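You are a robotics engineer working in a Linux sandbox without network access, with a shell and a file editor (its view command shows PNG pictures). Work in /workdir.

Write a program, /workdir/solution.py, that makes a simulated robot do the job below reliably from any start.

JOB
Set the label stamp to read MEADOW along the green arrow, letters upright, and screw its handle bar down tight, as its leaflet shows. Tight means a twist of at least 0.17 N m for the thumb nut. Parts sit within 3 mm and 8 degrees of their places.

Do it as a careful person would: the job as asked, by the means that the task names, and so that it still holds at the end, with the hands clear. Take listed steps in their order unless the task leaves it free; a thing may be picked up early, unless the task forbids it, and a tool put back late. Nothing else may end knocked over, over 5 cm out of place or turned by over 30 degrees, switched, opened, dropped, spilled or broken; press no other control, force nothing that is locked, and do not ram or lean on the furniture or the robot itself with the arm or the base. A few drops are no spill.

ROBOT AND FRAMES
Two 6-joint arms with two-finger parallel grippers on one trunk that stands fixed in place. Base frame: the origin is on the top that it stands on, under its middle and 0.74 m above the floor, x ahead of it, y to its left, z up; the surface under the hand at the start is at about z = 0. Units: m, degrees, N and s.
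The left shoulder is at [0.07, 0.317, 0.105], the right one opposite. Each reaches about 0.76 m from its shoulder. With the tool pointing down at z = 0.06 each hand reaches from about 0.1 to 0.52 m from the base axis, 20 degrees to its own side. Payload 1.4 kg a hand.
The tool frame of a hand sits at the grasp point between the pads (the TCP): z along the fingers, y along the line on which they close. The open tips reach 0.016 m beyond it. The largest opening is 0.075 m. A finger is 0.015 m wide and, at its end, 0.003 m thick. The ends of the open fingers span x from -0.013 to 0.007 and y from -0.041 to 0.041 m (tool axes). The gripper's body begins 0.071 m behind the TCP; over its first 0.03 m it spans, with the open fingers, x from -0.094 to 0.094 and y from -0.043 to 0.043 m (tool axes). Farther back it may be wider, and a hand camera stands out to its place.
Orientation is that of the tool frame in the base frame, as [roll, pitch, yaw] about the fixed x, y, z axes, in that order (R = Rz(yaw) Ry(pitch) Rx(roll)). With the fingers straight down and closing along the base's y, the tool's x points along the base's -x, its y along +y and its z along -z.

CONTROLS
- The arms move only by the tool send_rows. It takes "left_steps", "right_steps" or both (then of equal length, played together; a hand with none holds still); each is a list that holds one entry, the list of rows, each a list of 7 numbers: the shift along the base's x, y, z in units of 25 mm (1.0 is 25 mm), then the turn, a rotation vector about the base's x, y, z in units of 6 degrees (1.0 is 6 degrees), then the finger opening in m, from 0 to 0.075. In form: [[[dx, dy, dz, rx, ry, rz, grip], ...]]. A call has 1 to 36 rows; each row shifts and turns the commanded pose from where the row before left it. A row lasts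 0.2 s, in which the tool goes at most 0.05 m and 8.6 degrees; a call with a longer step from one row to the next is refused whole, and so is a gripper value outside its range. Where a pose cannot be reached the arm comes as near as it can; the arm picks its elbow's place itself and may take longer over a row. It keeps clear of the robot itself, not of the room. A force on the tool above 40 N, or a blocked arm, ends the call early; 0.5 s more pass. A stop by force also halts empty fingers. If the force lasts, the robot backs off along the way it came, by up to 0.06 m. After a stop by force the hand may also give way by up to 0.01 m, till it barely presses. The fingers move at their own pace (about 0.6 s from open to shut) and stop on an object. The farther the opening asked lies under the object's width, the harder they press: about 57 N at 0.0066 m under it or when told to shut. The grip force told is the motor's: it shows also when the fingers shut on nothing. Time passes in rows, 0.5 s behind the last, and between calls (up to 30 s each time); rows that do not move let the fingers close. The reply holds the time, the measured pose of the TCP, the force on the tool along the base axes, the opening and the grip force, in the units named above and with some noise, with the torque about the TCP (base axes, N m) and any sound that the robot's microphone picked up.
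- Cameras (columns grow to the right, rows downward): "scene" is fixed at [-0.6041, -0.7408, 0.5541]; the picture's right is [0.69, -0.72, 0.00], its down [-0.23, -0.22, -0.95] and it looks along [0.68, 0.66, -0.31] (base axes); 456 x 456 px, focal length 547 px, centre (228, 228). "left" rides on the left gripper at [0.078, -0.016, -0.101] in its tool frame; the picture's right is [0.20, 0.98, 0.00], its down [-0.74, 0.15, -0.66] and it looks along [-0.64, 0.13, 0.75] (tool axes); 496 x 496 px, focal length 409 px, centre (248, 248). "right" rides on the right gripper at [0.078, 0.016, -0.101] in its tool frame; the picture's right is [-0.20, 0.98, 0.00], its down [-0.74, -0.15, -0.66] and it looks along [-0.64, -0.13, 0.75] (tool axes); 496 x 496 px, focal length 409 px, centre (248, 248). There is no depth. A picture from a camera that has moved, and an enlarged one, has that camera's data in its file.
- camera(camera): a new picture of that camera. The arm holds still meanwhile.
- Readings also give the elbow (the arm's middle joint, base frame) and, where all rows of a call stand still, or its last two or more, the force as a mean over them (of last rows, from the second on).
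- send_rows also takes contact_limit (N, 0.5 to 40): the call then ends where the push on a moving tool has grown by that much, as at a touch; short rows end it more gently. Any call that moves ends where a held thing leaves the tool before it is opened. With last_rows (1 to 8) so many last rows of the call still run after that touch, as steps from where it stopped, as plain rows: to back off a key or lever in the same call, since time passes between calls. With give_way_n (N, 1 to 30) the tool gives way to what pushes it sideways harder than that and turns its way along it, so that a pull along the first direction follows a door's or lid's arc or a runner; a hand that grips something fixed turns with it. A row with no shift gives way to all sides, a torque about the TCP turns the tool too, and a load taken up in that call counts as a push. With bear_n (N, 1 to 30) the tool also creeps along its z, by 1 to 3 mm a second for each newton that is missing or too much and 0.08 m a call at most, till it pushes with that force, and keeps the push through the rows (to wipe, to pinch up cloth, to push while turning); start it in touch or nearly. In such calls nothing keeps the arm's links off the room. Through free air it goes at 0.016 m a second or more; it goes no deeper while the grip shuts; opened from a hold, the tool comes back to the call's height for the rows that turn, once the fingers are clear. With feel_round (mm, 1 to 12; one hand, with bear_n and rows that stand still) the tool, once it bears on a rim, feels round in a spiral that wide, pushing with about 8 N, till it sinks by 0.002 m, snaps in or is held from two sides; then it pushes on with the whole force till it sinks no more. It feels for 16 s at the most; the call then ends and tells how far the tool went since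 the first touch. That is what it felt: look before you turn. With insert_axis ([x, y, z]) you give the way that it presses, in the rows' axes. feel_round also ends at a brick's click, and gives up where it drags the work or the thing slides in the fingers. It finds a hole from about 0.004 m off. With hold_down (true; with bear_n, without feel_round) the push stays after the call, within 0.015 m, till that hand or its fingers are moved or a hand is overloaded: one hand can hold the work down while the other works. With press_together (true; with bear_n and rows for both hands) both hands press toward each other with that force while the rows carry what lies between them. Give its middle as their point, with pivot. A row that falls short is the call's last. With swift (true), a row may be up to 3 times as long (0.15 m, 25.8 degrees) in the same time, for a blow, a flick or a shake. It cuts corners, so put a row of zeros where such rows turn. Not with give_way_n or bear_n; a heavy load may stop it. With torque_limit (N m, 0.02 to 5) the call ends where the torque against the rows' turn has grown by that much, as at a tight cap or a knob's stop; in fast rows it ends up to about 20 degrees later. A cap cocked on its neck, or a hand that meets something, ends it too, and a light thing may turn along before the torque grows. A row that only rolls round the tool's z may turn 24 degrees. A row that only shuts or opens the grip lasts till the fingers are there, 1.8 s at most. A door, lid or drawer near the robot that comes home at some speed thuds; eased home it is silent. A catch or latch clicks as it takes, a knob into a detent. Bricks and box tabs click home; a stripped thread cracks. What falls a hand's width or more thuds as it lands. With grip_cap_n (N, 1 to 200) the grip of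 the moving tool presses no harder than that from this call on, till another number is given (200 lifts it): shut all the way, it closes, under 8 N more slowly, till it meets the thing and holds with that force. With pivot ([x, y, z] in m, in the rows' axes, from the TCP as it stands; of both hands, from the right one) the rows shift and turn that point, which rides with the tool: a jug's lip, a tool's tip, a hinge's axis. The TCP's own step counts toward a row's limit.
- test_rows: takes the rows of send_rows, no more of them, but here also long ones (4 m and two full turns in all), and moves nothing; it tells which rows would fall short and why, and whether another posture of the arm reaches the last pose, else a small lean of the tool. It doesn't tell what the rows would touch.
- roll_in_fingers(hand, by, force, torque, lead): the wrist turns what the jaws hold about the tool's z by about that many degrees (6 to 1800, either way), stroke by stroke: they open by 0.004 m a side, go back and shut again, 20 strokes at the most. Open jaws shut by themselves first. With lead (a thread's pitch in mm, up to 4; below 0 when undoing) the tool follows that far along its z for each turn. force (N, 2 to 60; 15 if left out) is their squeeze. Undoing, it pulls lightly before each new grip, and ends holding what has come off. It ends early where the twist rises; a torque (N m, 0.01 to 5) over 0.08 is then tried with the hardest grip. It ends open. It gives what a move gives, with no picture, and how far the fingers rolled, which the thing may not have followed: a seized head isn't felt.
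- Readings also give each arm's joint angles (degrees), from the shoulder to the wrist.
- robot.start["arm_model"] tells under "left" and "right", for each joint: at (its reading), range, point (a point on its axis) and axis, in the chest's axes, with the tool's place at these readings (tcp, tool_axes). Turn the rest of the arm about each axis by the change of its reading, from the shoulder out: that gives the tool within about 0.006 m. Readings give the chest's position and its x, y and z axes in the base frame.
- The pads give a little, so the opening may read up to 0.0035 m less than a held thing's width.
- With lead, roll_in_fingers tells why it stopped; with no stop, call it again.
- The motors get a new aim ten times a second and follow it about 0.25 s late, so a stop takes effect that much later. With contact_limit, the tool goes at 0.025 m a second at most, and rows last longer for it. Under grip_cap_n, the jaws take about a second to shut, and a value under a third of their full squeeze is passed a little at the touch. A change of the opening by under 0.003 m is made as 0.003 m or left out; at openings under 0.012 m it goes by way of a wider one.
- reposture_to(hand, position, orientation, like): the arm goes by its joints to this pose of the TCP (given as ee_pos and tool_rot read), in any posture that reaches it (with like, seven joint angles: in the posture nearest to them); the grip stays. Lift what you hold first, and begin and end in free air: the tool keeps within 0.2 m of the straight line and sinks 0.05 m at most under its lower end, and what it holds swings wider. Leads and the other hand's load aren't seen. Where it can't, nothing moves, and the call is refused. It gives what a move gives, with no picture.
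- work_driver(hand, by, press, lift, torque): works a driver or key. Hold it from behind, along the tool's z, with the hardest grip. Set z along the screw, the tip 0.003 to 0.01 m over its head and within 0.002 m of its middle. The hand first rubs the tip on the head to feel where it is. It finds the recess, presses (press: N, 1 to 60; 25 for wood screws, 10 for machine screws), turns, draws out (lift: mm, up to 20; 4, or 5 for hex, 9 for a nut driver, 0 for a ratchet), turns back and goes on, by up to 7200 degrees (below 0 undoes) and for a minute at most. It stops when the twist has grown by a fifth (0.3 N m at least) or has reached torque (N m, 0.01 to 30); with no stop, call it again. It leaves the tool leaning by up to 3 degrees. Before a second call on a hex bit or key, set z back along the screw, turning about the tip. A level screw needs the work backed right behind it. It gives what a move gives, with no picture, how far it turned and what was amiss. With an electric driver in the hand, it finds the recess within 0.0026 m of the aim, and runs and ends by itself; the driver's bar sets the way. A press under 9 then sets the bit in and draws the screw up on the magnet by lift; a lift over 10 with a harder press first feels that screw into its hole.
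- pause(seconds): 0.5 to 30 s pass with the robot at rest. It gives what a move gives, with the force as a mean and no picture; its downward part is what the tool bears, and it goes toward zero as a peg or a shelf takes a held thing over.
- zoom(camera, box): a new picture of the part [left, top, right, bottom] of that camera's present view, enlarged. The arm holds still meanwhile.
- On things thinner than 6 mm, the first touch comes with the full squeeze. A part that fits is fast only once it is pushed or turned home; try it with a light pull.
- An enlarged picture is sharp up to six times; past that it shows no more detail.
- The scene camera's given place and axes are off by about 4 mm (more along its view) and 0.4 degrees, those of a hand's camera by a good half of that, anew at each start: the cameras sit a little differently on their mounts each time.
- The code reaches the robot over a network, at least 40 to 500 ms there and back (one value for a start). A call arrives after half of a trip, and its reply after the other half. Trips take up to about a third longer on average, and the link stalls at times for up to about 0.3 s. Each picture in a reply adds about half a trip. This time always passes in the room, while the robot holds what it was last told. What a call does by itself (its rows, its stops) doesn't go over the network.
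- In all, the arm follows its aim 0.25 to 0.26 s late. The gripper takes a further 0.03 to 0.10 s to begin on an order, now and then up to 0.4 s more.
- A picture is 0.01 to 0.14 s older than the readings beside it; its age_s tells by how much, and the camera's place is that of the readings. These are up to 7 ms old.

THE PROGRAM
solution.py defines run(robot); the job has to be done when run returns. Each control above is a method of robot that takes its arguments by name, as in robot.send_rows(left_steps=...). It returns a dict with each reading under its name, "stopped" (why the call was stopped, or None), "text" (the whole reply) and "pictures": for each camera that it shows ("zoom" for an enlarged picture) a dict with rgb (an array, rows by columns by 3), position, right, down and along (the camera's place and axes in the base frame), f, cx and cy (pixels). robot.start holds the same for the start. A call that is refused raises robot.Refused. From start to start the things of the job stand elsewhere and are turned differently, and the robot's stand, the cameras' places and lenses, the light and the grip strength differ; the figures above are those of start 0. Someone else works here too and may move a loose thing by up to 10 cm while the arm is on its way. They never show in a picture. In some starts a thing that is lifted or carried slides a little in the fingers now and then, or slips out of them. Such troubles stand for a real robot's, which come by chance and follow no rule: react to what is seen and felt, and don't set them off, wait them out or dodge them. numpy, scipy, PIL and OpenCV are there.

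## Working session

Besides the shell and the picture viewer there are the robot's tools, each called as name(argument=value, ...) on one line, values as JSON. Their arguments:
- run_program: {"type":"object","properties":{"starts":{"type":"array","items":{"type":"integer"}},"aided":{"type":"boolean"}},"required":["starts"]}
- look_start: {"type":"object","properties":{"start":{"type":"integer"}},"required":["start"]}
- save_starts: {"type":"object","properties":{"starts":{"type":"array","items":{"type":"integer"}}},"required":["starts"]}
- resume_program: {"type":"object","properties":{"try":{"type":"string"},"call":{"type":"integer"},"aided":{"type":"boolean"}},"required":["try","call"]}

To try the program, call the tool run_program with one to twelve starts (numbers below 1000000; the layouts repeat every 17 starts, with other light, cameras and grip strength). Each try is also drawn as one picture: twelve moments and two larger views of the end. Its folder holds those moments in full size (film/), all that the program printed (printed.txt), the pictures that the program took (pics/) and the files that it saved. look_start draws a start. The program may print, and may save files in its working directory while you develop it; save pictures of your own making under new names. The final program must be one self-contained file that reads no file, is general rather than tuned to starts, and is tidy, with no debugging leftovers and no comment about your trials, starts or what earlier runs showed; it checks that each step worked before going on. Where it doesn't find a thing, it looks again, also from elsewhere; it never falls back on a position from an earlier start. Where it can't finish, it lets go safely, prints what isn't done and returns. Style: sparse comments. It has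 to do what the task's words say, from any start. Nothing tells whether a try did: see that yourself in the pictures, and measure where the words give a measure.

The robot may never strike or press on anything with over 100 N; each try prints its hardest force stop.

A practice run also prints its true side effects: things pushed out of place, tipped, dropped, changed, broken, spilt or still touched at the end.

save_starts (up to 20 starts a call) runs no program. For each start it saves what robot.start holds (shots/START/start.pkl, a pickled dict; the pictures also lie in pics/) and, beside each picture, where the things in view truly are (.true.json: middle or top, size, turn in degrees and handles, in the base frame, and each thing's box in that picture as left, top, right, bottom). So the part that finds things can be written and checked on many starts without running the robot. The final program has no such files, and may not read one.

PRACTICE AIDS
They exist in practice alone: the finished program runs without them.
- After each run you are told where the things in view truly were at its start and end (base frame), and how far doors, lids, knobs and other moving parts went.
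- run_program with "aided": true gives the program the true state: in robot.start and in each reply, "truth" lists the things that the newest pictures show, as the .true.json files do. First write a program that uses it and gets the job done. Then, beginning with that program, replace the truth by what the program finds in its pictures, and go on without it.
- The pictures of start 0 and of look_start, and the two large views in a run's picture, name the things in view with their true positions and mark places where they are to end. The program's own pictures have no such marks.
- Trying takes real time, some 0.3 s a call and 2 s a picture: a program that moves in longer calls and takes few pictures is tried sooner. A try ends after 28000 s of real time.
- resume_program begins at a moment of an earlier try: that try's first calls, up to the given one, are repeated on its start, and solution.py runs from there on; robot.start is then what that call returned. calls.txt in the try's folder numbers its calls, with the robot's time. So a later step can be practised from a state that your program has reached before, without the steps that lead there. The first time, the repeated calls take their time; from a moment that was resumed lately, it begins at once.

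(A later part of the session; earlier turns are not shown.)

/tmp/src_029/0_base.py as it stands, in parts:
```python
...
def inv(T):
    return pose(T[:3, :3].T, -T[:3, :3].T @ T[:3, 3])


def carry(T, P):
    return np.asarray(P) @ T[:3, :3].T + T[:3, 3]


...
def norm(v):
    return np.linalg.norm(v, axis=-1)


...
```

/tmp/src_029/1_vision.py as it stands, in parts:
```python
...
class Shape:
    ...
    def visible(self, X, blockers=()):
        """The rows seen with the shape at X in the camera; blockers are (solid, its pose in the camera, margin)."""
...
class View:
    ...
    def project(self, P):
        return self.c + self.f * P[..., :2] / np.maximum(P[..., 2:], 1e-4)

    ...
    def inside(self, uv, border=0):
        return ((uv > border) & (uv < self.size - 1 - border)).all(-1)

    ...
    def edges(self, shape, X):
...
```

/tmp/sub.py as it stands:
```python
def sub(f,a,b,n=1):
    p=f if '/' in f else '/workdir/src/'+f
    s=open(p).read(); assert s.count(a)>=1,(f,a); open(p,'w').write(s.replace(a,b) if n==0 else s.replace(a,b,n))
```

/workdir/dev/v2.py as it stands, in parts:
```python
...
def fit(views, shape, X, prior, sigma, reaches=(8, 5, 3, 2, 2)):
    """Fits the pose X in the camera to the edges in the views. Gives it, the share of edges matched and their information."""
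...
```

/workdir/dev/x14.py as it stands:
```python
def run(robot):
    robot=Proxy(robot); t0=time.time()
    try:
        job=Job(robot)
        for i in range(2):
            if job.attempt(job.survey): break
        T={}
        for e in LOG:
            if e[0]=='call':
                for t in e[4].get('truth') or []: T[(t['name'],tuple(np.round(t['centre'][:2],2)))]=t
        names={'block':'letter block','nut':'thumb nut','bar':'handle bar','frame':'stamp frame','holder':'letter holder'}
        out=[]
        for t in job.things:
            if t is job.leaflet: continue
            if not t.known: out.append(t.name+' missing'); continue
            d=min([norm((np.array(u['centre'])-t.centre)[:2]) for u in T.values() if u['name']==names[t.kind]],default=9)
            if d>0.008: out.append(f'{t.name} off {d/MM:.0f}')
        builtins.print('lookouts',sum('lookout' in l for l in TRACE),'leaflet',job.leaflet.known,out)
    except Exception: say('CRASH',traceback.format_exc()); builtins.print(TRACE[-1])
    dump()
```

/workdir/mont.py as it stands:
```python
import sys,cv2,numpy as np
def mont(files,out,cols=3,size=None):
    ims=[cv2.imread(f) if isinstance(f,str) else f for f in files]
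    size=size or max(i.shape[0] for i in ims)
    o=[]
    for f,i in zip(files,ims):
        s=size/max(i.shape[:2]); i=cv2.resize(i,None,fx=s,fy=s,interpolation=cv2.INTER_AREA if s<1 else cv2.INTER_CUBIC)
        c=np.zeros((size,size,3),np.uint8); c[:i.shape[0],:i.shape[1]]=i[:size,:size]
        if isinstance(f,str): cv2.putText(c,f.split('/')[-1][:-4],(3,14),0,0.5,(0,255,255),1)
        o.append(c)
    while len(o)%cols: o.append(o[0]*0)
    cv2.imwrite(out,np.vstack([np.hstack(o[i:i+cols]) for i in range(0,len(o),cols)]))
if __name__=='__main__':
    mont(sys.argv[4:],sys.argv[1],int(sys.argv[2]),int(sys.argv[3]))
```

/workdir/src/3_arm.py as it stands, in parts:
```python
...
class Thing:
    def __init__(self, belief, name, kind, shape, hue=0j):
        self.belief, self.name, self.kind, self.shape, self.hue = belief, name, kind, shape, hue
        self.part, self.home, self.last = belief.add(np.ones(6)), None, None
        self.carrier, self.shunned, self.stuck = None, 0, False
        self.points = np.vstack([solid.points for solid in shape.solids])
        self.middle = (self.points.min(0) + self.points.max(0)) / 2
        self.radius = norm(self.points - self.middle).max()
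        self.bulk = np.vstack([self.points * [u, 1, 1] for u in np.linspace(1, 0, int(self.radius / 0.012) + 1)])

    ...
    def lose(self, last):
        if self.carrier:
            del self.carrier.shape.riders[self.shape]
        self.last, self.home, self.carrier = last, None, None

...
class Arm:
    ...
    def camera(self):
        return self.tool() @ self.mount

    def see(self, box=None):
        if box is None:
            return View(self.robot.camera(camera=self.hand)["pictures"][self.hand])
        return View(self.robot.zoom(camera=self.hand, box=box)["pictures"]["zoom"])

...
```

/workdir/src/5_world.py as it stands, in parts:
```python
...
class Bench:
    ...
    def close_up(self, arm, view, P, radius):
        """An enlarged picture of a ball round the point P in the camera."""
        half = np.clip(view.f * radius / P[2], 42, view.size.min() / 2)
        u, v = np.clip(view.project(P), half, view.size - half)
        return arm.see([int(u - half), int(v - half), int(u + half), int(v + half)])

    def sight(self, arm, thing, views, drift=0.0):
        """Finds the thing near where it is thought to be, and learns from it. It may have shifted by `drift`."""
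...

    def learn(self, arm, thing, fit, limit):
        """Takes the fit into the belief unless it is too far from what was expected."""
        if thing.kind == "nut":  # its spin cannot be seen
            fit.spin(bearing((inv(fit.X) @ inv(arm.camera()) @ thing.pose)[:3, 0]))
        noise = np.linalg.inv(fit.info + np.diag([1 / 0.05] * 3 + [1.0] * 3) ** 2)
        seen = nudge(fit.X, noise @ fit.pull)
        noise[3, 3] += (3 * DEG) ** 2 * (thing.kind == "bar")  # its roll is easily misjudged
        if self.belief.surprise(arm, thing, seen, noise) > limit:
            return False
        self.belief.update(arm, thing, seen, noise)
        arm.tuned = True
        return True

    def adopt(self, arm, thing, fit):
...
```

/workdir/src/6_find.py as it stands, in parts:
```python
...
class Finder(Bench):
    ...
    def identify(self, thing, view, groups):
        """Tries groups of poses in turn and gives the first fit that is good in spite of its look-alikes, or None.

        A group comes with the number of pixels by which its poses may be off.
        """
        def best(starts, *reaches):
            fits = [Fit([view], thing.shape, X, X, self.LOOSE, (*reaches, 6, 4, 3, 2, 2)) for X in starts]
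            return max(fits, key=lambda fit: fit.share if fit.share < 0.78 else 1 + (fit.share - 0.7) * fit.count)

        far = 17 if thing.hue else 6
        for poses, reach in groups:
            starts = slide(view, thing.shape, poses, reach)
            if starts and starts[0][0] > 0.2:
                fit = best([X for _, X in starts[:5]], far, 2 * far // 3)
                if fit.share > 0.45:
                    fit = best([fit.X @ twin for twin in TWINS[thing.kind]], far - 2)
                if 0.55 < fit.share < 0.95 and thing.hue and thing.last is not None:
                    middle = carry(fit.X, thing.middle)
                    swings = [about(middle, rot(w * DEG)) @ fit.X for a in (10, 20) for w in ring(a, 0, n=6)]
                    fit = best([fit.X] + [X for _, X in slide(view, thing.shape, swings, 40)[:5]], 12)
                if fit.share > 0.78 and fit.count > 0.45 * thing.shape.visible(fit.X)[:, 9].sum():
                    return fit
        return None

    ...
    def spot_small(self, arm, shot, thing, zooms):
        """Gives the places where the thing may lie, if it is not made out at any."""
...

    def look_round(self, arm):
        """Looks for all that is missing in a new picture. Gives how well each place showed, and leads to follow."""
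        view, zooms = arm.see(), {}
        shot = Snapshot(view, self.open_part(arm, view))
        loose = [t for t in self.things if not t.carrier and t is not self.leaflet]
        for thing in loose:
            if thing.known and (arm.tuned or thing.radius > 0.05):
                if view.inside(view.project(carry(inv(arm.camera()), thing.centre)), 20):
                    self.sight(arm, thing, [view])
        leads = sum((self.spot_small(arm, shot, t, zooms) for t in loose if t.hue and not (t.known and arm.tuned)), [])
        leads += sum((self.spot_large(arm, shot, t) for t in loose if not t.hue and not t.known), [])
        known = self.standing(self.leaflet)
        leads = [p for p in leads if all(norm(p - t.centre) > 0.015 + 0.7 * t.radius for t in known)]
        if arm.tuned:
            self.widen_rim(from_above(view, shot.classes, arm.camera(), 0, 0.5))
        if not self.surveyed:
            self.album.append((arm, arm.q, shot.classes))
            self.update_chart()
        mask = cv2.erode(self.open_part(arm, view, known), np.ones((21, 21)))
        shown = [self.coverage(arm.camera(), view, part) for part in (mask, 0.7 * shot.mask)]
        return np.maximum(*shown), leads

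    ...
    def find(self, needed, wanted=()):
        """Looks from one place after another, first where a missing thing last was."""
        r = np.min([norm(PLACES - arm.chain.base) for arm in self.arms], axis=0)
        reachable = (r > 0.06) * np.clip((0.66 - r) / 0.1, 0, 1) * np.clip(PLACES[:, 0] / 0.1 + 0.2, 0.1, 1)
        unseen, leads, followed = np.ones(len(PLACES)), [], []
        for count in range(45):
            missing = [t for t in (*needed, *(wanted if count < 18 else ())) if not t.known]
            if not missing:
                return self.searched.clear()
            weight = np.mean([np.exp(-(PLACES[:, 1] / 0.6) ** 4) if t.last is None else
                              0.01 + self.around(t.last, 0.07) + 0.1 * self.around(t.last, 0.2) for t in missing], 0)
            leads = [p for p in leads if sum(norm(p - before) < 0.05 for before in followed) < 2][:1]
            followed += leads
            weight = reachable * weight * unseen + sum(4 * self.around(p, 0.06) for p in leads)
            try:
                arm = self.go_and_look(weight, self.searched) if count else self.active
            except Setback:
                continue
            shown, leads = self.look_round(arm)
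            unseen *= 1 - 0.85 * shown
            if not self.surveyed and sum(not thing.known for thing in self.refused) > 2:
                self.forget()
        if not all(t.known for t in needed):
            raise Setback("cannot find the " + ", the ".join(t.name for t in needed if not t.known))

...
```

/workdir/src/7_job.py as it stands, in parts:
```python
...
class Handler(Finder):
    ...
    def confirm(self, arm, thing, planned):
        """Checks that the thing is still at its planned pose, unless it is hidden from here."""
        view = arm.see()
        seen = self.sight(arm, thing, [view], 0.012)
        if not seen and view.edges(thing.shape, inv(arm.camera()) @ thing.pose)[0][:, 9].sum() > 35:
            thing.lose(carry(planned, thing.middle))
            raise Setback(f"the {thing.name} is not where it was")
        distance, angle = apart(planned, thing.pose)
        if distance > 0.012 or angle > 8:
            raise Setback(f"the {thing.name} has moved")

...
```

```bash
cd /workdir && cp -r src /tmp/src_031 && cat > /tmp/p.py <<'EOF'
exec(open('/tmp/sub.py').read())
sub('src/5_world.py','''    def learn(self, arm, thing, fit, limit):''','''    def gone(self, arm, thing, view, drift=0.0):
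        """Whether the thing is not sighted although its place is in plain view."""
        seen = self.sight(arm, thing, [view], drift)
        return not seen and view.edges(thing.shape, inv(arm.camera()) @ thing.pose)[0][:, 9].sum() > 35

    def learn(self, arm, thing, fit, limit):''')
sub('src/7_job.py','''        view = arm.see()
        seen = self.sight(arm, thing, [view], 0.012)
        if not seen and view.edges(thing.shape, inv(arm.camera()) @ thing.pose)[0][:, 9].sum() > 35:
''','''        if self.gone(arm, thing, arm.see(), 0.012):
''')
sub('src/6_find.py','''                if fit.share > 0.78 and fit.count > 0.45 * thing.shape.visible(fit.X)[:, 9].sum():
                    return fit
''','''                whole = not thing.hue or view.inside(view.project(carry(fit.X, thing.points))).mean() > 0.8
                if whole and fit.share > 0.78 and fit.count > 0.45 * thing.shape.visible(fit.X)[:, 9].sum():
                    return fit
''')
sub('src/6_find.py','''    def look_round(self, arm):
''','''    def recheck(self, arm, thing, view):
        """Sights a known thing anew. A small one that the survey has mistaken is forgotten, and its place given."""
        P = carry(inv(arm.camera()), thing.centre)
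        if view.inside(view.project(P), 20) and self.gone(arm, thing, view) and thing.hue and not self.surveyed:
            if norm(P) < 0.5 and self.gone(arm, thing, self.close_up(arm, view, P, 0.035), 0.012):
                thing.lose(None)
                return [carry(arm.camera(), P)]
        return []

    def look_round(self, arm):
''')
sub('src/6_find.py','''        for thing in loose:
            if thing.known and (arm.tuned or thing.radius > 0.05):
                if view.inside(view.project(carry(inv(arm.camera()), thing.centre)), 20):
                    self.sight(arm, thing, [view])
        leads = sum((self.spot_small(arm, shot, t, zooms) for t in loose if t.hue and not (t.known and arm.tuned)), [])
''','''        leads = sum((self.recheck(arm, t, view) for t in loose if t.known and (arm.tuned or not t.hue)), [])
        leads += sum((self.spot_small(arm, shot, t, zooms) for t in loose if t.hue and not (t.known and arm.tuned)), [])
''')
sub('src/6_find.py','''                self.look_round(arm)
        self.surveyed''','''                self.look_round(arm)
        self.find(self.parts)
        self.surveyed''')
EOF
python3 /tmp/p.py && awk 'length>120' src/*.py; sed -i 's/            if d>0.008: out.append/            if d>0.016: out.append/' dev/x14.py; ./build.sh x14
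```

```text
2085 solution.py
```

run_program(starts=[119,122,123,124,125,126,127,128,129,130], aided=true)

```text
start 119: the program ran to its end; ended at 198 s after 117 calls; force stops 0; side effects: none; picture: runs/034_start119/film.png
truly, at the start (base frame, m): letter block middle [0.273, 0.22, 0.017], turned -10.0 degrees; letter block middle [0.336, 0.51, 0.017], turned 122.0 degrees; letter block middle [0.458, 0.279, 0.017], turned 119.0 degrees; letter block middle [0.208, 0.159, 0.017], turned -146.0 degrees; letter block middle [0.562, 0.443, 0.017], turned -125.0 degrees; handle bar middle [0.146, -0.076, 0.032], turned 62.0 degrees; thumb nut middle [0.218, 0.096, 0.007], turned -93.0 degrees; thumb nut middle [0.423, -0.019, 0.007], turned 94.0 degrees; toadstool cap middle [0.332, -0.44, 0.01], turned -90.0 degrees; toy lantern middle [0.242, -0.411, 0.049], turned -90.0 degrees; toadstool stem middle [0.242, -0.453, 0.033], turned -90.0 degrees; letter holder middle [0.337, 0.405, 0.009], turned -90.0 degrees; peg holder middle [0.242, -0.495, 0.01], turned -90.0 degrees; charcoal carton middle [0.237, 0.965, 0.01], turned -96.0 degrees; moss tin middle [0.157, 0.965, 0.01], turned -70.0 degrees; coir tablet middle [0.317, 0.97, 0.01], turned -90.0 degrees
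truly, at the end (base frame, m): letter block middle [0.273, 0.22, 0.017], turned -10.0 degrees; letter block middle [0.336, 0.51, 0.017], turned 122.0 degrees; letter block middle [0.458, 0.279, 0.017], turned 119.0 degrees; letter block middle [0.208, 0.159, 0.017], turned -146.0 degrees; letter block middle [0.562, 0.443, 0.017], turned -125.0 degrees; handle bar middle [0.146, -0.076, 0.032], turned 62.0 degrees; thumb nut middle [0.218, 0.096, 0.007], turned -93.0 degrees; thumb nut middle [0.423, -0.019, 0.007], turned 94.0 degrees; toy lantern middle [0.242, -0.411, 0.049], turned -90.0 degrees; toadstool stem middle [0.242, -0.453, 0.033], turned -90.0 degrees; toadstool stem middle [0.242, -0.495, 0.033], turned -90.0 degrees; stamp frame middle [0.352, 0.16, 0.044], turned -90.0 degrees; peg holder middle [0.242, -0.495, 0.01], turned -90.0 degrees; chimney pot middle [0.242, -0.537, 0.027], turned -90.0 degrees; toadstool cap middle [0.332, -0.44, 0.01], turned -90.0 degrees; toadstool stem middle [0.242, -0.579, 0.033], turned -90.0 degrees
lookouts 22 leaflet True []

start 122: the program ran to its end; ended at 158 s after 84 calls; force stops 0; side effects: none; picture: runs/034_start122/film.png
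truly, at the start (base frame, m): letter block middle [0.222, 0.006, 0.017], turned -42.0 degrees; letter block middle [0.426, -0.045, 0.017], turned 150.0 degrees; letter block middle [0.435, 0.194, 0.017], turned -25.0 degrees; letter block middle [0.504, 0.286, 0.017], turned -177.0 degrees; letter block middle [0.207, 0.236, 0.017], turned -161.0 degrees; letter block middle [0.382, 0.4, 0.017], turned 54.0 degrees; handle bar middle [0.162, -0.215, 0.032], turned 89.0 degrees; thumb nut middle [0.446, 0.04, 0.007], turned -173.0 degrees; thumb nut middle [0.425, -0.117, 0.007], turned 15.0 degrees; letter holder middle [0.337, 0.205, 0.009], turned -90.0 degrees; stamp frame middle [0.352, -0.04, 0.044], turned -90.0 degrees; stamp leaflet middle [0.591, 0.013, 0.133], turned -93.0 degrees; peg holder middle [0.242, -0.695, 0.01], turned -90.0 degrees
truly, at the end (base frame, m): letter block middle [0.222, 0.006, 0.017], turned -42.0 degrees; letter block middle [0.426, -0.045, 0.017], turned 150.0 degrees; letter block middle [0.435, 0.194, 0.017], turned -25.0 degrees; letter block middle [0.504, 0.286, 0.017], turned -177.0 degrees; letter block middle [0.207, 0.236, 0.017], turned -161.0 degrees; letter block middle [0.382, 0.4, 0.017], turned 54.0 degrees; handle bar middle [0.162, -0.215, 0.032], turned 89.0 degrees; thumb nut middle [0.446, 0.04, 0.007], turned -173.0 degrees; thumb nut middle [0.425, -0.117, 0.007], turned 15.0 degrees; stamp frame middle [0.352, -0.04, 0.044], turned -90.0 degrees; letter holder middle [0.337, 0.205, 0.009], turned -90.0 degrees; moss tin middle [0.157, 0.765, 0.01], turned -70.0 degrees; stamp leaflet middle [0.591, 0.013, 0.133], turned -93.0 degrees
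lookouts 13 leaflet True []

start 123: the program ran to its end; ended at 105 s after 58 calls; force stops 0; side effects: none; picture: runs/034_start123/film.png
truly, at the start (base frame, m): letter block middle [0.074, 0.039, 0.017], turned 114.0 degrees; letter block middle [0.474, 0.0, 0.017], turned -84.0 degrees; letter block middle [0.243, -0.062, 0.017], turned -130.0 degrees; letter block middle [0.43, 0.234, 0.017], turned 133.0 degrees; letter block middle [0.442, -0.112, 0.017], turned -101.0 degrees; letter block middle [0.278, 0.003, 0.017], turned 155.0 degrees; handle bar middle [0.416, -0.305, 0.032], turned -110.0 degrees; thumb nut middle [0.228, -0.143, 0.007], turned -105.0 degrees; thumb nut middle [0.195, -0.025, 0.007], turned 72.0 degrees; letter holder middle [0.337, 0.155, 0.009], turned -90.0 degrees; stamp frame middle [0.352, -0.09, 0.044], turned -90.0 degrees; stamp leaflet middle [0.619, -0.123, 0.133], turned -86.0 degrees; toy lantern middle [0.242, -0.661, 0.049], turned -90.0 degrees; toadstool stem middle [0.242, -0.703, 0.033], turned -90.0 degrees
truly, at the end (base frame, m): letter block middle [0.074, 0.039, 0.017], turned 114.0 degrees; letter block middle [0.474, 0.0, 0.017], turned -84.0 degrees; letter block middle [0.243, -0.062, 0.017], turned -130.0 degrees; letter block middle [0.43, 0.234, 0.017], turned 133.0 degrees; letter block middle [0.442, -0.112, 0.017], turned -101.0 degrees; letter block middle [0.278, 0.003, 0.017], turned 155.0 degrees; handle bar middle [0.416, -0.305, 0.032], turned -110.0 degrees; thumb nut middle [0.228, -0.143, 0.007], turned -105.0 degrees; thumb nut middle [0.195, -0.025, 0.007], turned 72.0 degrees; stamp frame middle [0.352, -0.09, 0.044], turned -90.0 degrees; letter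 holder middle [0.337, 0.155, 0.009], turned -90.0 degrees; toy lantern middle [0.242, -0.661, 0.049], turned -90.0 degrees; toadstool stem middle [0.242, -0.703, 0.033], turned -90.0 degrees; toadstool cap middle [0.332, -0.69, 0.01], turned -90.0 degrees; toadstool stem middle [0.242, -0.745, 0.033], turned -90.0 degrees; peg holder middle [0.242, -0.745, 0.01], turned -90.0 degrees
lookouts 10 leaflet True []

start 124: the program ran to its end; ended at 117 s after 64 calls; force stops 0; side effects: none; picture: runs/034_start124/film.png
truly, at the start (base frame, m): letter block middle [0.389, 0.112, 0.017], turned -179.0 degrees; letter block middle [0.125, 0.169, 0.017], turned 179.0 degrees; letter block middle [0.177, 0.073, 0.017], turned 81.0 degrees; letter block middle [0.404, 0.003, 0.017], turned 74.0 degrees; letter block middle [0.376, 0.389, 0.017], turned 3.0 degrees; letter block middle [0.394, 0.046, 0.017], turned 97.0 degrees; handle bar middle [0.302, -0.242, 0.032], turned 100.0 degrees; thumb nut middle [0.224, 0.135, 0.007], turned -151.0 degrees; letter holder middle [0.287, 0.305, 0.009], turned -90.0 degrees; stamp frame middle [0.302, 0.06, 0.044], turned -90.0 degrees; toy lantern middle [0.192, -0.511, 0.049], turned -90.0 degrees; stamp leaflet middle [0.56, 0.014, 0.133], turned -89.0 degrees; peg holder middle [0.192, -0.595, 0.01], turned -90.0 degrees
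truly, at the end (base frame, m): letter block middle [0.389, 0.112, 0.017], turned -179.0 degrees; letter block middle [0.125, 0.169, 0.017], turned 179.0 degrees; letter block middle [0.177, 0.073, 0.017], turned 81.0 degrees; letter block middle [0.404, 0.003, 0.017], turned 74.0 degrees; letter block middle [0.376, 0.389, 0.017], turned 3.0 degrees; letter block middle [0.394, 0.046, 0.017], turned 97.0 degrees; handle bar middle [0.302, -0.242, 0.032], turned 100.0 degrees; thumb nut middle [0.229, -0.208, 0.007], turned -63.0 degrees; thumb nut middle [0.224, 0.135, 0.007], turned -151.0 degrees; letter holder middle [0.287, 0.305, 0.009], turned -90.0 degrees; stamp frame middle [0.302, 0.06, 0.044], turned -90.0 degrees; stamp leaflet middle [0.56, 0.014, 0.133], turned -89.0 degrees; toy lantern middle [0.192, -0.511, 0.049], turned -90.0 degrees
lookouts 11 leaflet True []

start 125: the program ran to its end; ended at 459 s after 259 calls; force stops 0; side effects: none; picture: runs/034_start125/film.png
truly, at the start (base frame, m): letter block middle [0.109, -0.066, 0.017], turned -3.0 degrees; letter block middle [0.207, -0.165, 0.017], turned -139.0 degrees; letter block middle [0.435, -0.297, 0.017], turned -108.0 degrees; letter block middle [0.271, -0.098, 0.017], turned -180.0 degrees; letter block middle [0.464, -0.142, 0.017], turned 165.0 degrees; handle bar middle [0.189, -0.445, 0.032], turned 147.0 degrees; thumb nut middle [0.232, -0.256, 0.007], turned 146.0 degrees; thumb nut middle [0.31, -0.293, 0.007], turned 140.0 degrees; stamp frame middle [0.352, -0.14, 0.044], turned -90.0 degrees; letter holder middle [0.337, 0.105, 0.009], turned -90.0 degrees; stamp leaflet middle [0.629, -0.182, 0.133], turned -90.0 degrees; plant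 feed carton middle [0.392, 0.665, 0.01], turned -82.0 degrees; coir tablet middle [0.317, 0.67, 0.01], turned -90.0 degrees; charcoal carton middle [0.237, 0.665, 0.01], turned -96.0 degrees
truly, at the end (base frame, m): letter block middle [0.207, -0.165, 0.017], turned -139.0 degrees; letter block middle [0.435, -0.297, 0.017], turned -108.0 degrees; letter block middle [0.271, -0.098, 0.017], turned -180.0 degrees; letter block middle [0.221, -0.062, 0.017], turned 97.0 degrees; letter block middle [0.464, -0.142, 0.017], turned 165.0 degrees; handle bar middle [0.189, -0.445, 0.032], turned 147.0 degrees; thumb nut middle [0.232, -0.256, 0.007], turned 146.0 degrees; thumb nut middle [0.31, -0.293, 0.007], turned 140.0 degrees; stamp frame middle [0.352, -0.14, 0.044], turned -90.0 degrees; letter holder middle [0.337, 0.105, 0.009], turned -90.0 degrees; toy lantern middle [0.242, -0.711, 0.049], turned -90.0 degrees; stamp leaflet middle [0.629, -0.182, 0.133], turned -90.0 degrees; toadstool stem middle [0.242, -0.753, 0.033], turned -90.0 degrees; toadstool cap middle [0.332, -0.74, 0.01], turned -90.0 degrees; toadstool stem middle [0.242, -0.795, 0.033], turned -90.0 degrees; peg holder middle [0.242, -0.795, 0.01], turned -90.0 degrees
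lookouts 45 leaflet True []

start 126: the program ran to its end; ended at 125 s after 70 calls; force stops 0; side effects: none; picture: runs/034_start126/film.png
truly, at the start (base frame, m): letter block middle [0.535, 0.213, 0.017], turned -43.0 degrees; letter block middle [0.276, -0.081, 0.017], turned -127.0 degrees; letter block middle [0.366, 0.279, 0.017], turned 11.0 degrees; letter block middle [0.203, 0.071, 0.017], turned 158.0 degrees; letter block middle [0.163, -0.069, 0.017], turned 23.0 degrees; handle bar middle [0.196, -0.2, 0.032], turned -19.0 degrees; thumb nut middle [0.432, -0.184, 0.007], turned -36.0 degrees; thumb nut middle [0.366, -0.358, 0.007], turned -108.0 degrees; letter holder middle [0.337, 0.155, 0.009], turned -90.0 degrees; stamp frame middle [0.352, -0.09, 0.044], turned -90.0 degrees; stamp leaflet middle [0.608, -0.058, 0.133], turned -80.0 degrees; toy lantern middle [0.242, -0.661, 0.049], turned -90.0 degrees; toadstool stem middle [0.242, -0.703, 0.033], turned -90.0 degrees
truly, at the end (base frame, m): letter block middle [0.535, 0.213, 0.017], turned -43.0 degrees; letter block middle [0.445, -0.011, 0.017], turned 63.0 degrees; letter block middle [0.276, -0.081, 0.017], turned -127.0 degrees; letter block middle [0.366, 0.279, 0.017], turned 11.0 degrees; letter block middle [0.203, 0.071, 0.017], turned 158.0 degrees; letter block middle [0.163, -0.069, 0.017], turned 23.0 degrees; handle bar middle [0.196, -0.2, 0.032], turned -19.0 degrees; thumb nut middle [0.432, -0.184, 0.007], turned -36.0 degrees; thumb nut middle [0.366, -0.358, 0.007], turned -108.0 degrees; stamp frame middle [0.352, -0.09, 0.044], turned -90.0 degrees; letter holder middle [0.337, 0.155, 0.009], turned -90.0 degrees; toy lantern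 middle [0.242, -0.661, 0.049], turned -90.0 degrees; stamp leaflet middle [0.608, -0.058, 0.133], turned -80.0 degrees; toadstool stem middle [0.242, -0.703, 0.033], turned -90.0 degrees; toadstool cap middle [0.332, -0.69, 0.01], turned -90.0 degrees; toadstool stem middle [0.242, -0.745, 0.033], turned -90.0 degrees
lookouts 12 leaflet True []

start 127: the program ran to its end; ended at 156 s after 82 calls; force stops 0; side effects: none; picture: runs/034_start127/film.png
truly, at the start (base frame, m): letter block middle [0.173, -0.029, 0.017], turned -71.0 degrees; letter block middle [0.395, 0.147, 0.017], turned 164.0 degrees; letter block middle [0.397, 0.069, 0.017], turned 77.0 degrees; letter block middle [0.146, 0.286, 0.017], turned -30.0 degrees; letter block middle [0.173, 0.073, 0.017], turned -130.0 degrees; letter block middle [0.205, 0.386, 0.017], turned 82.0 degrees; handle bar middle [0.119, 0.044, 0.032], turned 89.0 degrees; thumb nut middle [0.368, -0.214, 0.007], turned 152.0 degrees; thumb nut middle [0.264, -0.329, 0.007], turned 130.0 degrees; letter holder middle [0.287, 0.255, 0.009], turned -90.0 degrees; stamp leaflet middle [0.562, 0.064, 0.133], turned -88.0 degrees; stamp frame middle [0.302, 0.01, 0.044], turned -90.0 degrees
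truly, at the end (base frame, m): letter block middle [0.173, -0.029, 0.017], turned -71.0 degrees; letter block middle [0.395, 0.147, 0.017], turned 164.0 degrees; letter block middle [0.397, 0.069, 0.017], turned 77.0 degrees; letter block middle [0.173, 0.073, 0.017], turned -130.0 degrees; handle bar middle [0.119, 0.044, 0.032], turned 89.0 degrees; thumb nut middle [0.368, -0.214, 0.007], turned 152.0 degrees; thumb nut middle [0.264, -0.329, 0.007], turned 130.0 degrees; toy lantern middle [0.192, -0.561, 0.049], turned -90.0 degrees; stamp frame middle [0.302, 0.01, 0.044], turned -90.0 degrees; toadstool stem middle [0.192, -0.603, 0.033], turned -90.0 degrees; letter holder middle [0.287, 0.255, 0.009], turned -90.0 degrees; toadstool stem middle [0.192, -0.645, 0.033], turned -90.0 degrees; toadstool cap middle [0.282, -0.59, 0.01], turned -90.0 degrees; peg holder middle [0.192, -0.645, 0.01], turned -90.0 degrees; stamp leaflet middle [0.562, 0.064, 0.133], turned -88.0 degrees; toadstool cap middle [0.327, -0.65, 0.01], turned -90.0 degrees
lookouts 15 leaflet True []

start 128: the program ran to its end; ended at 111 s after 57 calls; force stops 0; side effects: none; picture: runs/034_start128/film.png
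truly, at the start (base frame, m): letter block middle [0.39, 0.292, 0.017], turned 2.0 degrees; letter block middle [0.172, 0.006, 0.017], turned 19.0 degrees; letter block middle [0.256, 0.269, 0.017], turned 72.0 degrees; letter block middle [0.232, 0.084, 0.017], turned 14.0 degrees; letter block middle [0.323, 0.303, 0.017], turned 169.0 degrees; letter block middle [0.426, -0.082, 0.017], turned 163.0 degrees; handle bar middle [0.379, -0.48, 0.032], turned 143.0 degrees; thumb nut middle [0.274, 0.014, 0.007], turned 77.0 degrees; letter holder middle [0.337, 0.155, 0.009], turned -90.0 degrees; stamp frame middle [0.352, -0.09, 0.044], turned -90.0 degrees; stamp leaflet middle [0.567, 0.002, 0.133], turned -88.0 degrees; toy lantern middle [0.242, -0.661, 0.049], turned -90.0 degrees; toadstool stem middle [0.242, -0.703, 0.033], turned -90.0 degrees
truly, at the end (base frame, m): letter block middle [0.39, 0.292, 0.017], turned 2.0 degrees; letter block middle [0.172, 0.006, 0.017], turned 19.0 degrees; letter block middle [0.256, 0.269, 0.017], turned 72.0 degrees; letter block middle [0.232, 0.084, 0.017], turned 14.0 degrees; letter block middle [0.323, 0.303, 0.017], turned 169.0 degrees; letter block middle [0.426, -0.082, 0.017], turned 163.0 degrees; handle bar middle [0.379, -0.48, 0.032], turned 143.0 degrees; thumb nut middle [0.274, 0.014, 0.007], turned 77.0 degrees; thumb nut middle [0.234, -0.255, 0.007], turned 152.0 degrees; stamp frame middle [0.352, -0.09, 0.044], turned -90.0 degrees; letter holder middle [0.337, 0.155, 0.009], turned -90.0 degrees; toy lantern middle [0.242, -0.661, 0.049], turned -90.0 degrees; stamp leaflet middle [0.567, 0.002, 0.133], turned -88.0 degrees; toadstool stem middle [0.242, -0.703, 0.033], turned -90.0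 degrees; toadstool cap middle [0.332, -0.69, 0.01], turned -90.0 degrees; toadstool stem middle [0.242, -0.745, 0.033], turned -90.0 degrees
lookouts 9 leaflet True ['handle bar off 681']

start 129: the program ran to its end; ended at 97 s after 64 calls; force stops 0; side effects: none; picture: runs/034_start129/film.png
truly, at the start (base frame, m): letter block middle [0.469, 0.242, 0.017], turned -24.0 degrees; letter block middle [0.281, -0.007, 0.017], turned 39.0 degrees; letter block middle [0.469, -0.09, 0.017], turned -147.0 degrees; letter block middle [0.264, -0.093, 0.017], turned -79.0 degrees; letter block middle [0.162, 0.138, 0.017], turned -73.0 degrees; letter block middle [0.547, 0.24, 0.017], turned -11.0 degrees; handle bar middle [0.394, -0.308, 0.032], turned -15.0 degrees; thumb nut middle [0.145, -0.129, 0.007], turned 177.0 degrees; letter holder middle [0.337, 0.205, 0.009], turned -90.0 degrees; stamp frame middle [0.352, -0.04, 0.044], turned -90.0 degrees; stamp leaflet middle [0.612, -0.011, 0.133], turned -87.0 degrees; toadstool stem middle [0.242, -0.695, 0.033], turned -90.0 degrees; peg holder middle [0.242, -0.695, 0.01], turned -90.0 degrees
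truly, at the end (base frame, m): letter block middle [0.469, 0.242, 0.017], turned -24.0 degrees; letter block middle [0.281, -0.007, 0.017], turned 39.0 degrees; letter block middle [0.469, -0.09, 0.017], turned -147.0 degrees; letter block middle [0.264, -0.093, 0.017], turned -79.0 degrees; letter block middle [0.162, 0.138, 0.017], turned -73.0 degrees; letter block middle [0.547, 0.24, 0.017], turned -11.0 degrees; handle bar middle [0.394, -0.308, 0.032], turned -15.0 degrees; thumb nut middle [0.145, -0.129, 0.007], turned 177.0 degrees; thumb nut middle [0.411, -0.028, 0.007], turned 27.0 degrees; stamp frame middle [0.352, -0.04, 0.044], turned -90.0 degrees; toy lantern middle [0.242, -0.611, 0.049], turned -90.0 degrees; letter holder middle [0.337, 0.205, 0.009], turned -90.0 degrees; toadstool stem middle [0.242, -0.653, 0.033], turned -90.0 degrees; toadstool stem middle [0.242, -0.695, 0.033], turned -90.0 degrees; toadstool cap middle [0.332, -0.64, 0.01], turned -90.0 degrees; stamp leaflet middle [0.612, -0.011, 0.133], turned -87.0 degrees
lookouts 11 leaflet True []

start 130: the program ran to its end; ended at 256 s after 157 calls; force stops 0; side effects: none; picture: runs/034_start130/film.png
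truly, at the start (base frame, m): letter block middle [0.136, 0.234, 0.017], turned 4.0 degrees; letter block middle [0.458, 0.25, 0.017], turned 3.0 degrees; letter block middle [0.435, 0.43, 0.017], turned -5.0 degrees; letter block middle [0.254, 0.138, 0.017], turned 23.0 degrees; letter block middle [0.224, -0.008, 0.017], turned 31.0 degrees; handle bar middle [0.223, -0.195, 0.032], turned -19.0 degrees; thumb nut middle [0.452, -0.027, 0.007], turned 178.0 degrees; thumb nut middle [0.379, -0.114, 0.007], turned -32.0 degrees; letter holder middle [0.337, 0.305, 0.009], turned -90.0 degrees; stamp frame middle [0.352, 0.06, 0.044], turned -90.0 degrees; toy lantern middle [0.242, -0.511, 0.049], turned -90.0 degrees; toadstool cap middle [0.332, -0.54, 0.01], turned -90.0 degrees; toadstool stem middle [0.242, -0.553, 0.033], turned -90.0 degrees; toadstool stem middle [0.242, -0.595, 0.033], turned -90.0 degrees; peg holder middle [0.242, -0.595, 0.01], turned -90.0 degrees; stamp leaflet middle [0.637, 0.014, 0.133], turned -91.0 degrees
truly, at the end (base frame, m): letter block middle [0.136, 0.234, 0.017], turned 4.0 degrees; letter block middle [0.492, 0.084, 0.017], turned -109.0 degrees; letter block middle [0.458, 0.25, 0.017], turned 3.0 degrees; letter block middle [0.435, 0.43, 0.017], turned -5.0 degrees; letter block middle [0.254, 0.138, 0.017], turned 23.0 degrees; letter block middle [0.224, -0.008, 0.017], turned 31.0 degrees; handle bar middle [0.223, -0.195, 0.032], turned -19.0 degrees; thumb nut middle [0.452, -0.027, 0.007], turned 178.0 degrees; thumb nut middle [0.379, -0.114, 0.007], turned -32.0 degrees; stamp frame middle [0.352, 0.06, 0.044], turned -90.0 degrees; letter holder middle [0.337, 0.305, 0.009], turned -90.0 degrees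; stamp leaflet middle [0.637, 0.014, 0.133], turned -91.0 degrees
lookouts 26 leaflet True []
```

```bash
cd /workdir && grep -n "handle bar\|holder" runs/034_start128/trace.txt | cut -c1-130; echo; grep "ADOPT\|SETBACK\|FAIL\|noid.* 0\.[6-9]\|noid.* 1\.0" runs/034_start125/trace.txt | cut -c1-110; echo;  grep "ADOPT\|SETBACK\|FAIL\|noid.* 0\.[6-9]\|noid.* 1\.0" runs/034_start130/trace.txt | cut -c1-110; ls runs/034_start128/d*handlebar*
```

```text
21:[19 27s] see r handle bar ok 0.79 n101 [  3.   -7.   20.  -12.7  -5.5  -0. ]
22:[19 27s] ADOPT handle bar True [0.28 0.2  0.03] [ 0. -0.  1.] 94
26:[23 40s] sightfail r handle bar 0.00 n0
30:[27 49s] sightfail r handle bar 0.22 n198
37:[30 49s] see r letter holder ok 1.00 n113 [ 0.  -0.   0.7 -0.  -0.3  0. ]
38:[30 49s] ADOPT letter holder True [0.33 0.16 0.01] [ 0. -0.  1.] 90
41:[34 60s] see r letter holder ok 1.00 n85 [ 0.2  0.5 -1.8 -0.1 -0.   0.1]
48:[34 60s] sightfail r handle bar 0.00 n5
52:[38 68s] sightfail r letter holder 0.00 n8
59:[38 68s] sightfail r handle bar 0.00 n0
64:[42 76s] see r letter holder ok 1.00 n93 [-0.1  0.2  0.3 -0.1 -0.2  0.2]
71:[42 76s] sightfail r handle bar 0.00 n0
75:[49 96s] see l letter holder ok 1.00 n69 [-2.9 -0.4 -3.1  0.6  0.3  0.1]

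[4 0s] ADOPT letter A True [ 0.42 -0.3   0.02] [-0.  0.  1.] -104
[13 15s] noid letter W 0.70 n40
[13 15s] ADOPT thumb nut 1 True [ 0.3  -0.3   0.01] [-0.  0.  1.] 1
[18 27s] ADOPT letter D True [ 0.26 -0.1   0.02] [ 0. -0.  1.] 180
[19 27s] noid letter O 0.74 n31
[20 27s] ADOPT letter W True [ 0.45 -0.14  0.02] [ 0. -0.  1.] 165
[20 27s] ADOPT stamp frame True [ 0.34 -0.14  0.04] [-0.  0.  1.] -90
[20 27s] noid handle bar 0.93 n295
[25 39s] ADOPT letter O True [ 0.21 -0.06  0.02] [0. 0. 1.] 96
[25 39s] ADOPT letter holder True [0.33 0.1  0.01] [0. 0. 1.] 89
[25 39s] noid handle bar 1.00 n153
[25 39s] noid handle bar 1.00 n153
[29 49s] noid handle bar 1.00 n123
[29 49s] noid handle bar 1.00 n123
[33 56s] noid handle bar 0.80 n90
[33 56s] noid handle bar 0.80 n90
[42 76s] ADOPT letter E True [ 0.19 -0.17  0.02] [ 0. -0.  1.] -140
[62 117s] ADOPT letter M True [ 0.11 -0.07  0.02] [ 0. -0.  1.] -4
[69 134s] ADOPT handle bar True [ 0.18 -0.45  0.03] [0. 0. 1.] -33
[87 163s] SETBACK no free way for the right arm
[93 166s] SETBACK no free way for the right arm
[126 230s] see r thumb nut 1 FAIL 0.98 n72 [-73.8  41.1  -0.3  -0.7   0.2  -4.1]
[126 230s] ADOPT thumb nut 2 True [ 0.22 -0.26  0.01] [-0. -0.  1.] 4
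[140 258s] SETBACK no free way for the right arm
[172 323s] SETBACK no free way for the left arm
[186 346s] SETBACK no free way for the left arm
[187 348s] SETBACK no free way for the left arm
[199 359s] SETBACK no free way for the left arm
[216 388s] noid letter D 0.62 n16
[216 388s] SETBACK cannot find the letter D
[220 388s] noid letter D 0.71 n17
[225 401s] noid letter D 0.94 n18
[230 409s] ADOPT letter D True [ 0.26 -0.1   0.02] [0. 0. 1.] 179

[13 15s] ADOPT letter O True [0.23 0.15 0.02] [-0. -0.  1.] 28
[13 15s] ADOPT thumb nut 1 True [ 0.38 -0.1   0.01] [-0.  0.  1.] 0
[13 15s] ADOPT stamp frame True [0.33 0.07 0.04] [-0. -0.  1.] -85
[20 28s] ADOPT letter W True [ 0.22 -0.    0.02] [-0. -0.  1.] 34
[20 28s] ADOPT handle bar True [ 0.22 -0.19  0.03] [-0.  0.  1.] 164
[54 82s] noid letter D 0.64 n22
[68 103s] noid letter E 0.63 n54
[77 122s] ADOPT letter A True [0.47 0.25 0.02] [-0.  0.  1.] 5
[78 122s] ADOPT letter D True [0.44 0.43 0.02] [-0. -0.  1.] -4
[79 122s] ADOPT letter holder True [0.34 0.3  0.01] [-0. -0.  1.] 91
[84 130s] ADOPT letter E True [0.49 0.08 0.02] [ 0. -0.  1.] -110
[85 130s] see l thumb nut 1 FAIL 0.96 n102 [71.6 89.6  1.4 -0.2  0.1  0.8]
[85 130s] ADOPT thumb nut 2 True [ 0.45 -0.03  0.01] [ 0. -0.  1.] -1
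[115 178s] SETBACK no free way for the left arm
[124 190s] noid letter M 0.95 n41
[130 204s] ADOPT letter M True [0.13 0.23 0.02] [-0. -0.  1.] 4
runs/034_start128/d0019_handlebar.jpg
runs/034_start128/d0023_handlebar_NOSIGHT.jpg
runs/034_start128/d0027_handlebar_NOSIGHT.jpg
runs/034_start128/d0034_handlebar_NOSIGHT.jpg
runs/034_start128/d0038_handlebar_NOSIGHT.jpg
runs/034_start128/d0042_handlebar_NOSIGHT.jpg
```

```bash
cd /workdir && grep "letter D" runs/034_start125/trace.txt | cut -c1-110 | head -24; ls runs/034_start125/d*letterD* | tr '\n' ' ' | sed 's/runs.034_start125.//g'; sed -n 19,30p runs/034_start128/trace.txt | cut -c1-110; sed -n 18,60p runs/034_start130/trace.txt | cut -c1-100 | grep -v sightfail
```

```text
[18 27s] see r letter D ok 0.99 n115 [ 0.1  0.  -1.4  0.2 -0.2 -0. ]
[18 27s] ADOPT letter D True [ 0.26 -0.1   0.02] [ 0. -0.  1.] 180
[24 39s] see r letter D ok 1.00 n112 [-0.6  0.  -0.  -0.2 -0.1 -0.1]
[77 150s] sightfail r letter D 0.00 n0
[108 194s] sightfail l letter D 0.00 n0
[112 202s] sightfail l letter D 0.10 n101
[113 202s] sightfail l letter D 0.10 n101
[131 237s] noid letter D 0.43 n42
[216 388s] noid letter D 0.62 n16
[216 388s] SETBACK cannot find the letter D
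[216 388s] PRINT Setback: cannot find the letter D
[220 388s] noid letter D 0.71 n17
[225 401s] noid letter D 0.94 n18
[230 409s] see r letter D ok 1.00 n112 [ 0.1  0.1 -0.4  0.2 -0.4 -0. ]
[230 409s] ADOPT letter D True [ 0.26 -0.1   0.02] [0. 0. 1.] 179
[234 414s] see r letter D ok 0.98 n114 [-0.1 -0.   0.2  0.1  0.1 -0.2]
[238 421s] see r letter D ok 0.98 n111 [ 0.  -0.3  0.1  0.   0.1 -0.2]
[242 427s] see r letter D ok 0.86 n120 [ 0.1 -0.1  0.1  0.   0.  -0.1]
[253 450s] see l letter D ok 0.99 n120 [ 0.1 -0.7  0.8  0.  -0.1 -0.1]
[259 459s] see l letter D ok 0.94 n138 [-0.1 -0.2  0.1  0.  -0.1  0.2]
d0018_letterD.jpg d0024_letterD.jpg d0077_letterD_NOSIGHT.jpg d0108_letterD_NOSIGHT.jpg d0112_letterD_NOSIGHT.jpg d0113_letterD_NOSIGHT.jpg d0216_letterD_NOID.jpg d0220_letterD_NOID.jpg d0225_letterD_NOID.jpg d0230_letterD.jpg d0234_letterD.jpg d0238_letterD.jpg d0242_letterD.jpg d0253_letterD.jpg d0259_letterD.jpg [19 27s] see r stamp frame ok 0.96 n229 [ 0.  -0.   1.5 -0.2 -0.1 -0. ]
[19 27s] ADOPT stamp frame True [ 0.35 -0.08  0.04] [-0.  0.  1.] -87
[19 27s] see r handle bar ok 0.79 n101 [  3.   -7.   20.  -12.7  -5.5  -0. ]
[19 27s] ADOPT handle bar True [0.28 0.2  0.03] [ 0. -0.  1.] 94
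[22 40s] lookout right [ 30.   1.  -2.  -5. -10.  55.]
[23 40s] see r stamp frame ok 0.88 n353 [14.2 -3.  -2.3 -0.1 -0.5 -0.3]
[23 40s] see r letter W ok 0.89 n123 [-0.  -0.2  0.2  0.   0.1 -0.3]
[23 40s] sightfail r handle bar 0.00 n0
[23 40s] sightfail r thumb nut 2 0.00 n0
[26 49s] lookout right [ 60.  30. -41.  -6. -10.  55.]
[27 49s] see r letter D ok 0.95 n132 [-0.   3.   2.4  0.5 -0.1 -0. ]
[27 49s] sightfail r handle bar 0.22 n198
[18 28s] noid letter D 0.39 n78
[19 28s] noid letter D 0.57 n29
[20 28s] see r letter W ok 0.97 n156 [-0.  -0.1 -2.2 -0.4  0.   0. ]
[20 28s] ADOPT letter W True [ 0.22 -0.    0.02] [-0. -0.  1.] 34
[20 28s] see r handle bar ok 0.93 n128 [-0.9  0.2  2.3  0.3  1.6  0. ]
[20 28s] ADOPT handle bar True [ 0.22 -0.19  0.03] [-0.  0.  1.] 164
[23 41s] lookout right [-30. -11.  10.  -5.  -8. 106.]
[24 41s] see r handle bar ok 0.93 n64 [10.3 13.2 -1.5 -0.  -0.1 -0. ]
[25 41s] noid letter M 0.51 n54
[26 41s] noid letter M 0.44 n69
[29 51s] lookout right [-30.   0.  -2.  -5. -10.  55.]
[31 51s] noid letter M 0.42 n65
[32 51s] noid letter M 0.44 n62
[33 51s] noid letter M 0.50 n66
[36 62s] lookout right [-45.  -1.  -1.  -6. -10.  55.]
[38 62s] noid letter M 0.38 n68
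[39 62s] noid letter M 0.47 n66
[40 62s] noid letter M 0.51 n52
[40 62s] noid letter holder 0.47 n57
[43 72s] lookout right [-45. -13.  10.  -5. -10.  55.]
[45 72s] noid letter M 0.43 n61
[46 72s] noid letter M 0.49 n62
[46 72s] noid letter holder 0.44 n48
[49 82s] lookout right [-45.   0.  -2.  -5.  -0.   0.]
[51 82s] noid letter M 0.44 n62
[52 82s] noid letter M 0.51 n62
[53 82s] noid letter M 0.52 n62
[54 82s] noid letter D 0.64 n22
[57 95s] lookout right [-60.  -0.  -2.  -5. -10.  55.]
[59 95s] noid letter M 0.51 n61
[60 95s] noid letter M 0.55 n61
[63 103s] lookout right [-60. -13.  10.  -5. -10.  55.]
[65 103s] noid letter M 0.40 n90
[66 103s] noid letter M 0.51 n61
[67 103s] noid letter M 0.52 n61
[68 103s] noid letter E 0.63 n54
[74 122s] lookout left [ -0. -11.  10.  -5.  10. -55.]
[76 122s] noid letter E 0.00 n8
[77 122s] see l letter A ok 1.00 n119 [-0.2  0.8 -5.5  2.8  0.6  0. ]
[77 122s] ADOPT letter A True [0.47 0.25 0.02] [-0.  0.  1.] 5
```

```bash
cd /workdir && python3 mont.py /tmp/m.png 4 380 runs/034_start128/d0019_handlebar.jpg runs/034_start125/d0112_letterD_NOSIGHT.jpg runs/034_start125/d0113_letterD_NOSIGHT.jpg runs/034_start125/d0225_letterD_NOID.jpg; grep -n "lookout\|letter D" runs/034_start125/trace.txt | awk -F'[][ ]' '$2>=108 && $2<=230' | cut -c1-80 | head -40
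```

```text
86:[108 194s] sightfail l letter D 0.00 n0
90:[111 202s] lookout left [ -75.   20.  -27.   -5.    8. -105.]
93:[112 202s] sightfail l letter D 0.10 n101
94:[113 202s] sightfail l letter D 0.10 n101
96:[116 210s] lookout left [ -75.  -25.   25.   -5.    8. -105.]
97:[124 230s] lookout right [ -60.  -25.   25.   -5.    8. -105.]
102:[129 237s] lookout right [ -45.    0.   -2.   -6.    8. -106.]
104:[131 237s] noid letter D 0.43 n42
105:[134 244s] lookout right [-30.  20. -28.  -5.  10. -55.]
106:[138 254s] lookout right [ -0.  31. -42.  -6. -10.  55.]
109:[143 263s] lookout right [ 45.  32. -42.  -5. -10.  54.]
111:[147 271s] lookout right [ 75.  31. -42.  -5.  -8. 105.]
112:[155 290s] lookout left [ 15.  20. -28.  -5.  10. -55.]
113:[159 297s] lookout left [-15.  31. -43.  -5.  10. -55.]
114:[163 305s] lookout left [ -60.   20.  -27.   -5.    8. -105.]
123:[170 319s] lookout left [ 90. -25.  25.  -5.  10. -55.]
125:[175 328s] lookout left [ 45. -12.  10.  -5.  10. -55.]
126:[179 335s] lookout left [-15. -12.  10.  -5.  10. -55.]
130:[183 342s] lookout left [-90. -12.  10.  -5.  10. -55.]
137:[190 355s] lookout left [-60.  31. -42.  -6.  10. -55.]
153:[203 371s] lookout left [ 30.  21. -28.  -5. -10.  55.]
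154:[210 382s] lookout right [-90.  -0.  -2.  -6. -10.  55.]
155:[214 388s] lookout right [-60.  -0.  -2.  -5. -10.  55.]
156:[216 388s] noid letter D 0.62 n16
157:[216 388s] SETBACK cannot find the letter D
158:[216 388s] PRINT Setback: cannot find the letter D
162:[220 388s] noid letter D 0.71 n17
163:[223 401s] lookout right [ 15.  -0.  -2.  -5. -10.  54.]
169:[225 401s] noid letter D 0.94 n18
170:[228 409s] lookout right [ 60.   1.  -2.  -5. -10.  55.]
174:[230 409s] see r letter D ok 1.00 n112 [ 0.1  0.1 -0.4  0.2 -0.4 -0. ]
175:[230 409s] ADOPT letter D True [ 0.26 -0.1   0.02] [0. 0. 1.] 179
```

View /tmp/m.png

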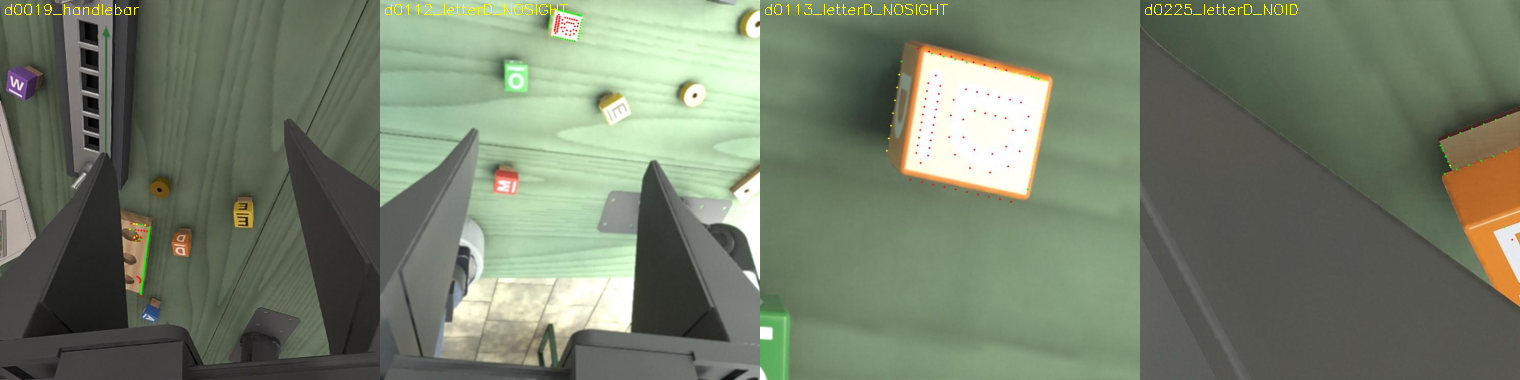

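```bash
cd /workdir && cat > /tmp/p.py <<'EOF'
exec(open('/tmp/sub.py').read())
sub('src/6_find.py','''        """Sights a known thing anew. A small one that the survey has mistaken is forgotten, and its place given."""
        P = carry(inv(arm.camera()), thing.centre)
        if view.inside(view.project(P), 20) and self.gone(arm, thing, view) and thing.hue and not self.surveyed:
            if norm(P) < 0.5 and self.gone(arm, thing, self.close_up(arm, view, P, 0.035), 0.012):
                thing.lose(None)
                return [carry(arm.camera(), P)]
        return []
''','''        """Sights a known thing anew. If the survey saw it only once and it is not there, that was a mistake."""
        P, unproven = carry(inv(arm.camera()), thing.centre), thing.sightings < 2 and not self.surveyed
        if view.inside(view.project(P), 20) and self.gone(arm, thing, view) and unproven and norm(P) < 0.55:
            if self.gone(arm, thing, self.close_up(arm, view, P, thing.radius + 0.012), 0.012):
                thing.lose(None)
''')
sub('src/6_find.py','''        leads = sum((self.recheck(arm, t, view) for t in loose if t.known and (arm.tuned or not t.hue)), [])
        leads += sum((self.spot_small''','''        for thing in loose:
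            if thing.known and (arm.tuned or not thing.hue):
                self.recheck(arm, thing, view)
        leads = sum((self.spot_small''')
sub('src/6_find.py','''                self.look_round(arm)
        self.find(self.parts)
''','''                self.look_round(arm)
                self.find([self.frame, *self.parts])
''')
sub('src/6_find.py','''unseen *= 1 - 0.85 * shown''','''unseen = unseen * (1 - 0.85 * shown) + 0.003''')
sub('src/5_world.py','''        arm.tuned = True
        return True''','''        arm.tuned = True
        thing.sightings += 1
        return True''')
sub('src/3_arm.py','''        self.carrier, self.shunned, self.stuck = None, 0, False''','''        self.carrier, self.sightings, self.shunned, self.stuck = None, 0, 0, False''')
sub('src/3_arm.py','''        self.last, self.home, self.carrier = last, None, None''','''        self.last, self.home, self.carrier, self.sightings = last, None, None, 0''')
EOF
python3 /tmp/p.py && awk 'length>120' src/*.py; ./build.sh x14; cat > /tmp/ft.sh <<'EOF'
cd /workdir; for r in "$@"; do python3 dev/t_find.py $r 2>&1 | head -1 | cut -c1-260 & done; wait
EOF
nproc; grep -n "os.chdir\|glob.glob" dev/t_find.py
```

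```text
2086 solution.py
2
3:os.makedirs('/tmp/o',exist_ok=True); os.chdir('/tmp/o')
17:    for f in glob.glob('*.jpg'): os.remove(f)
```

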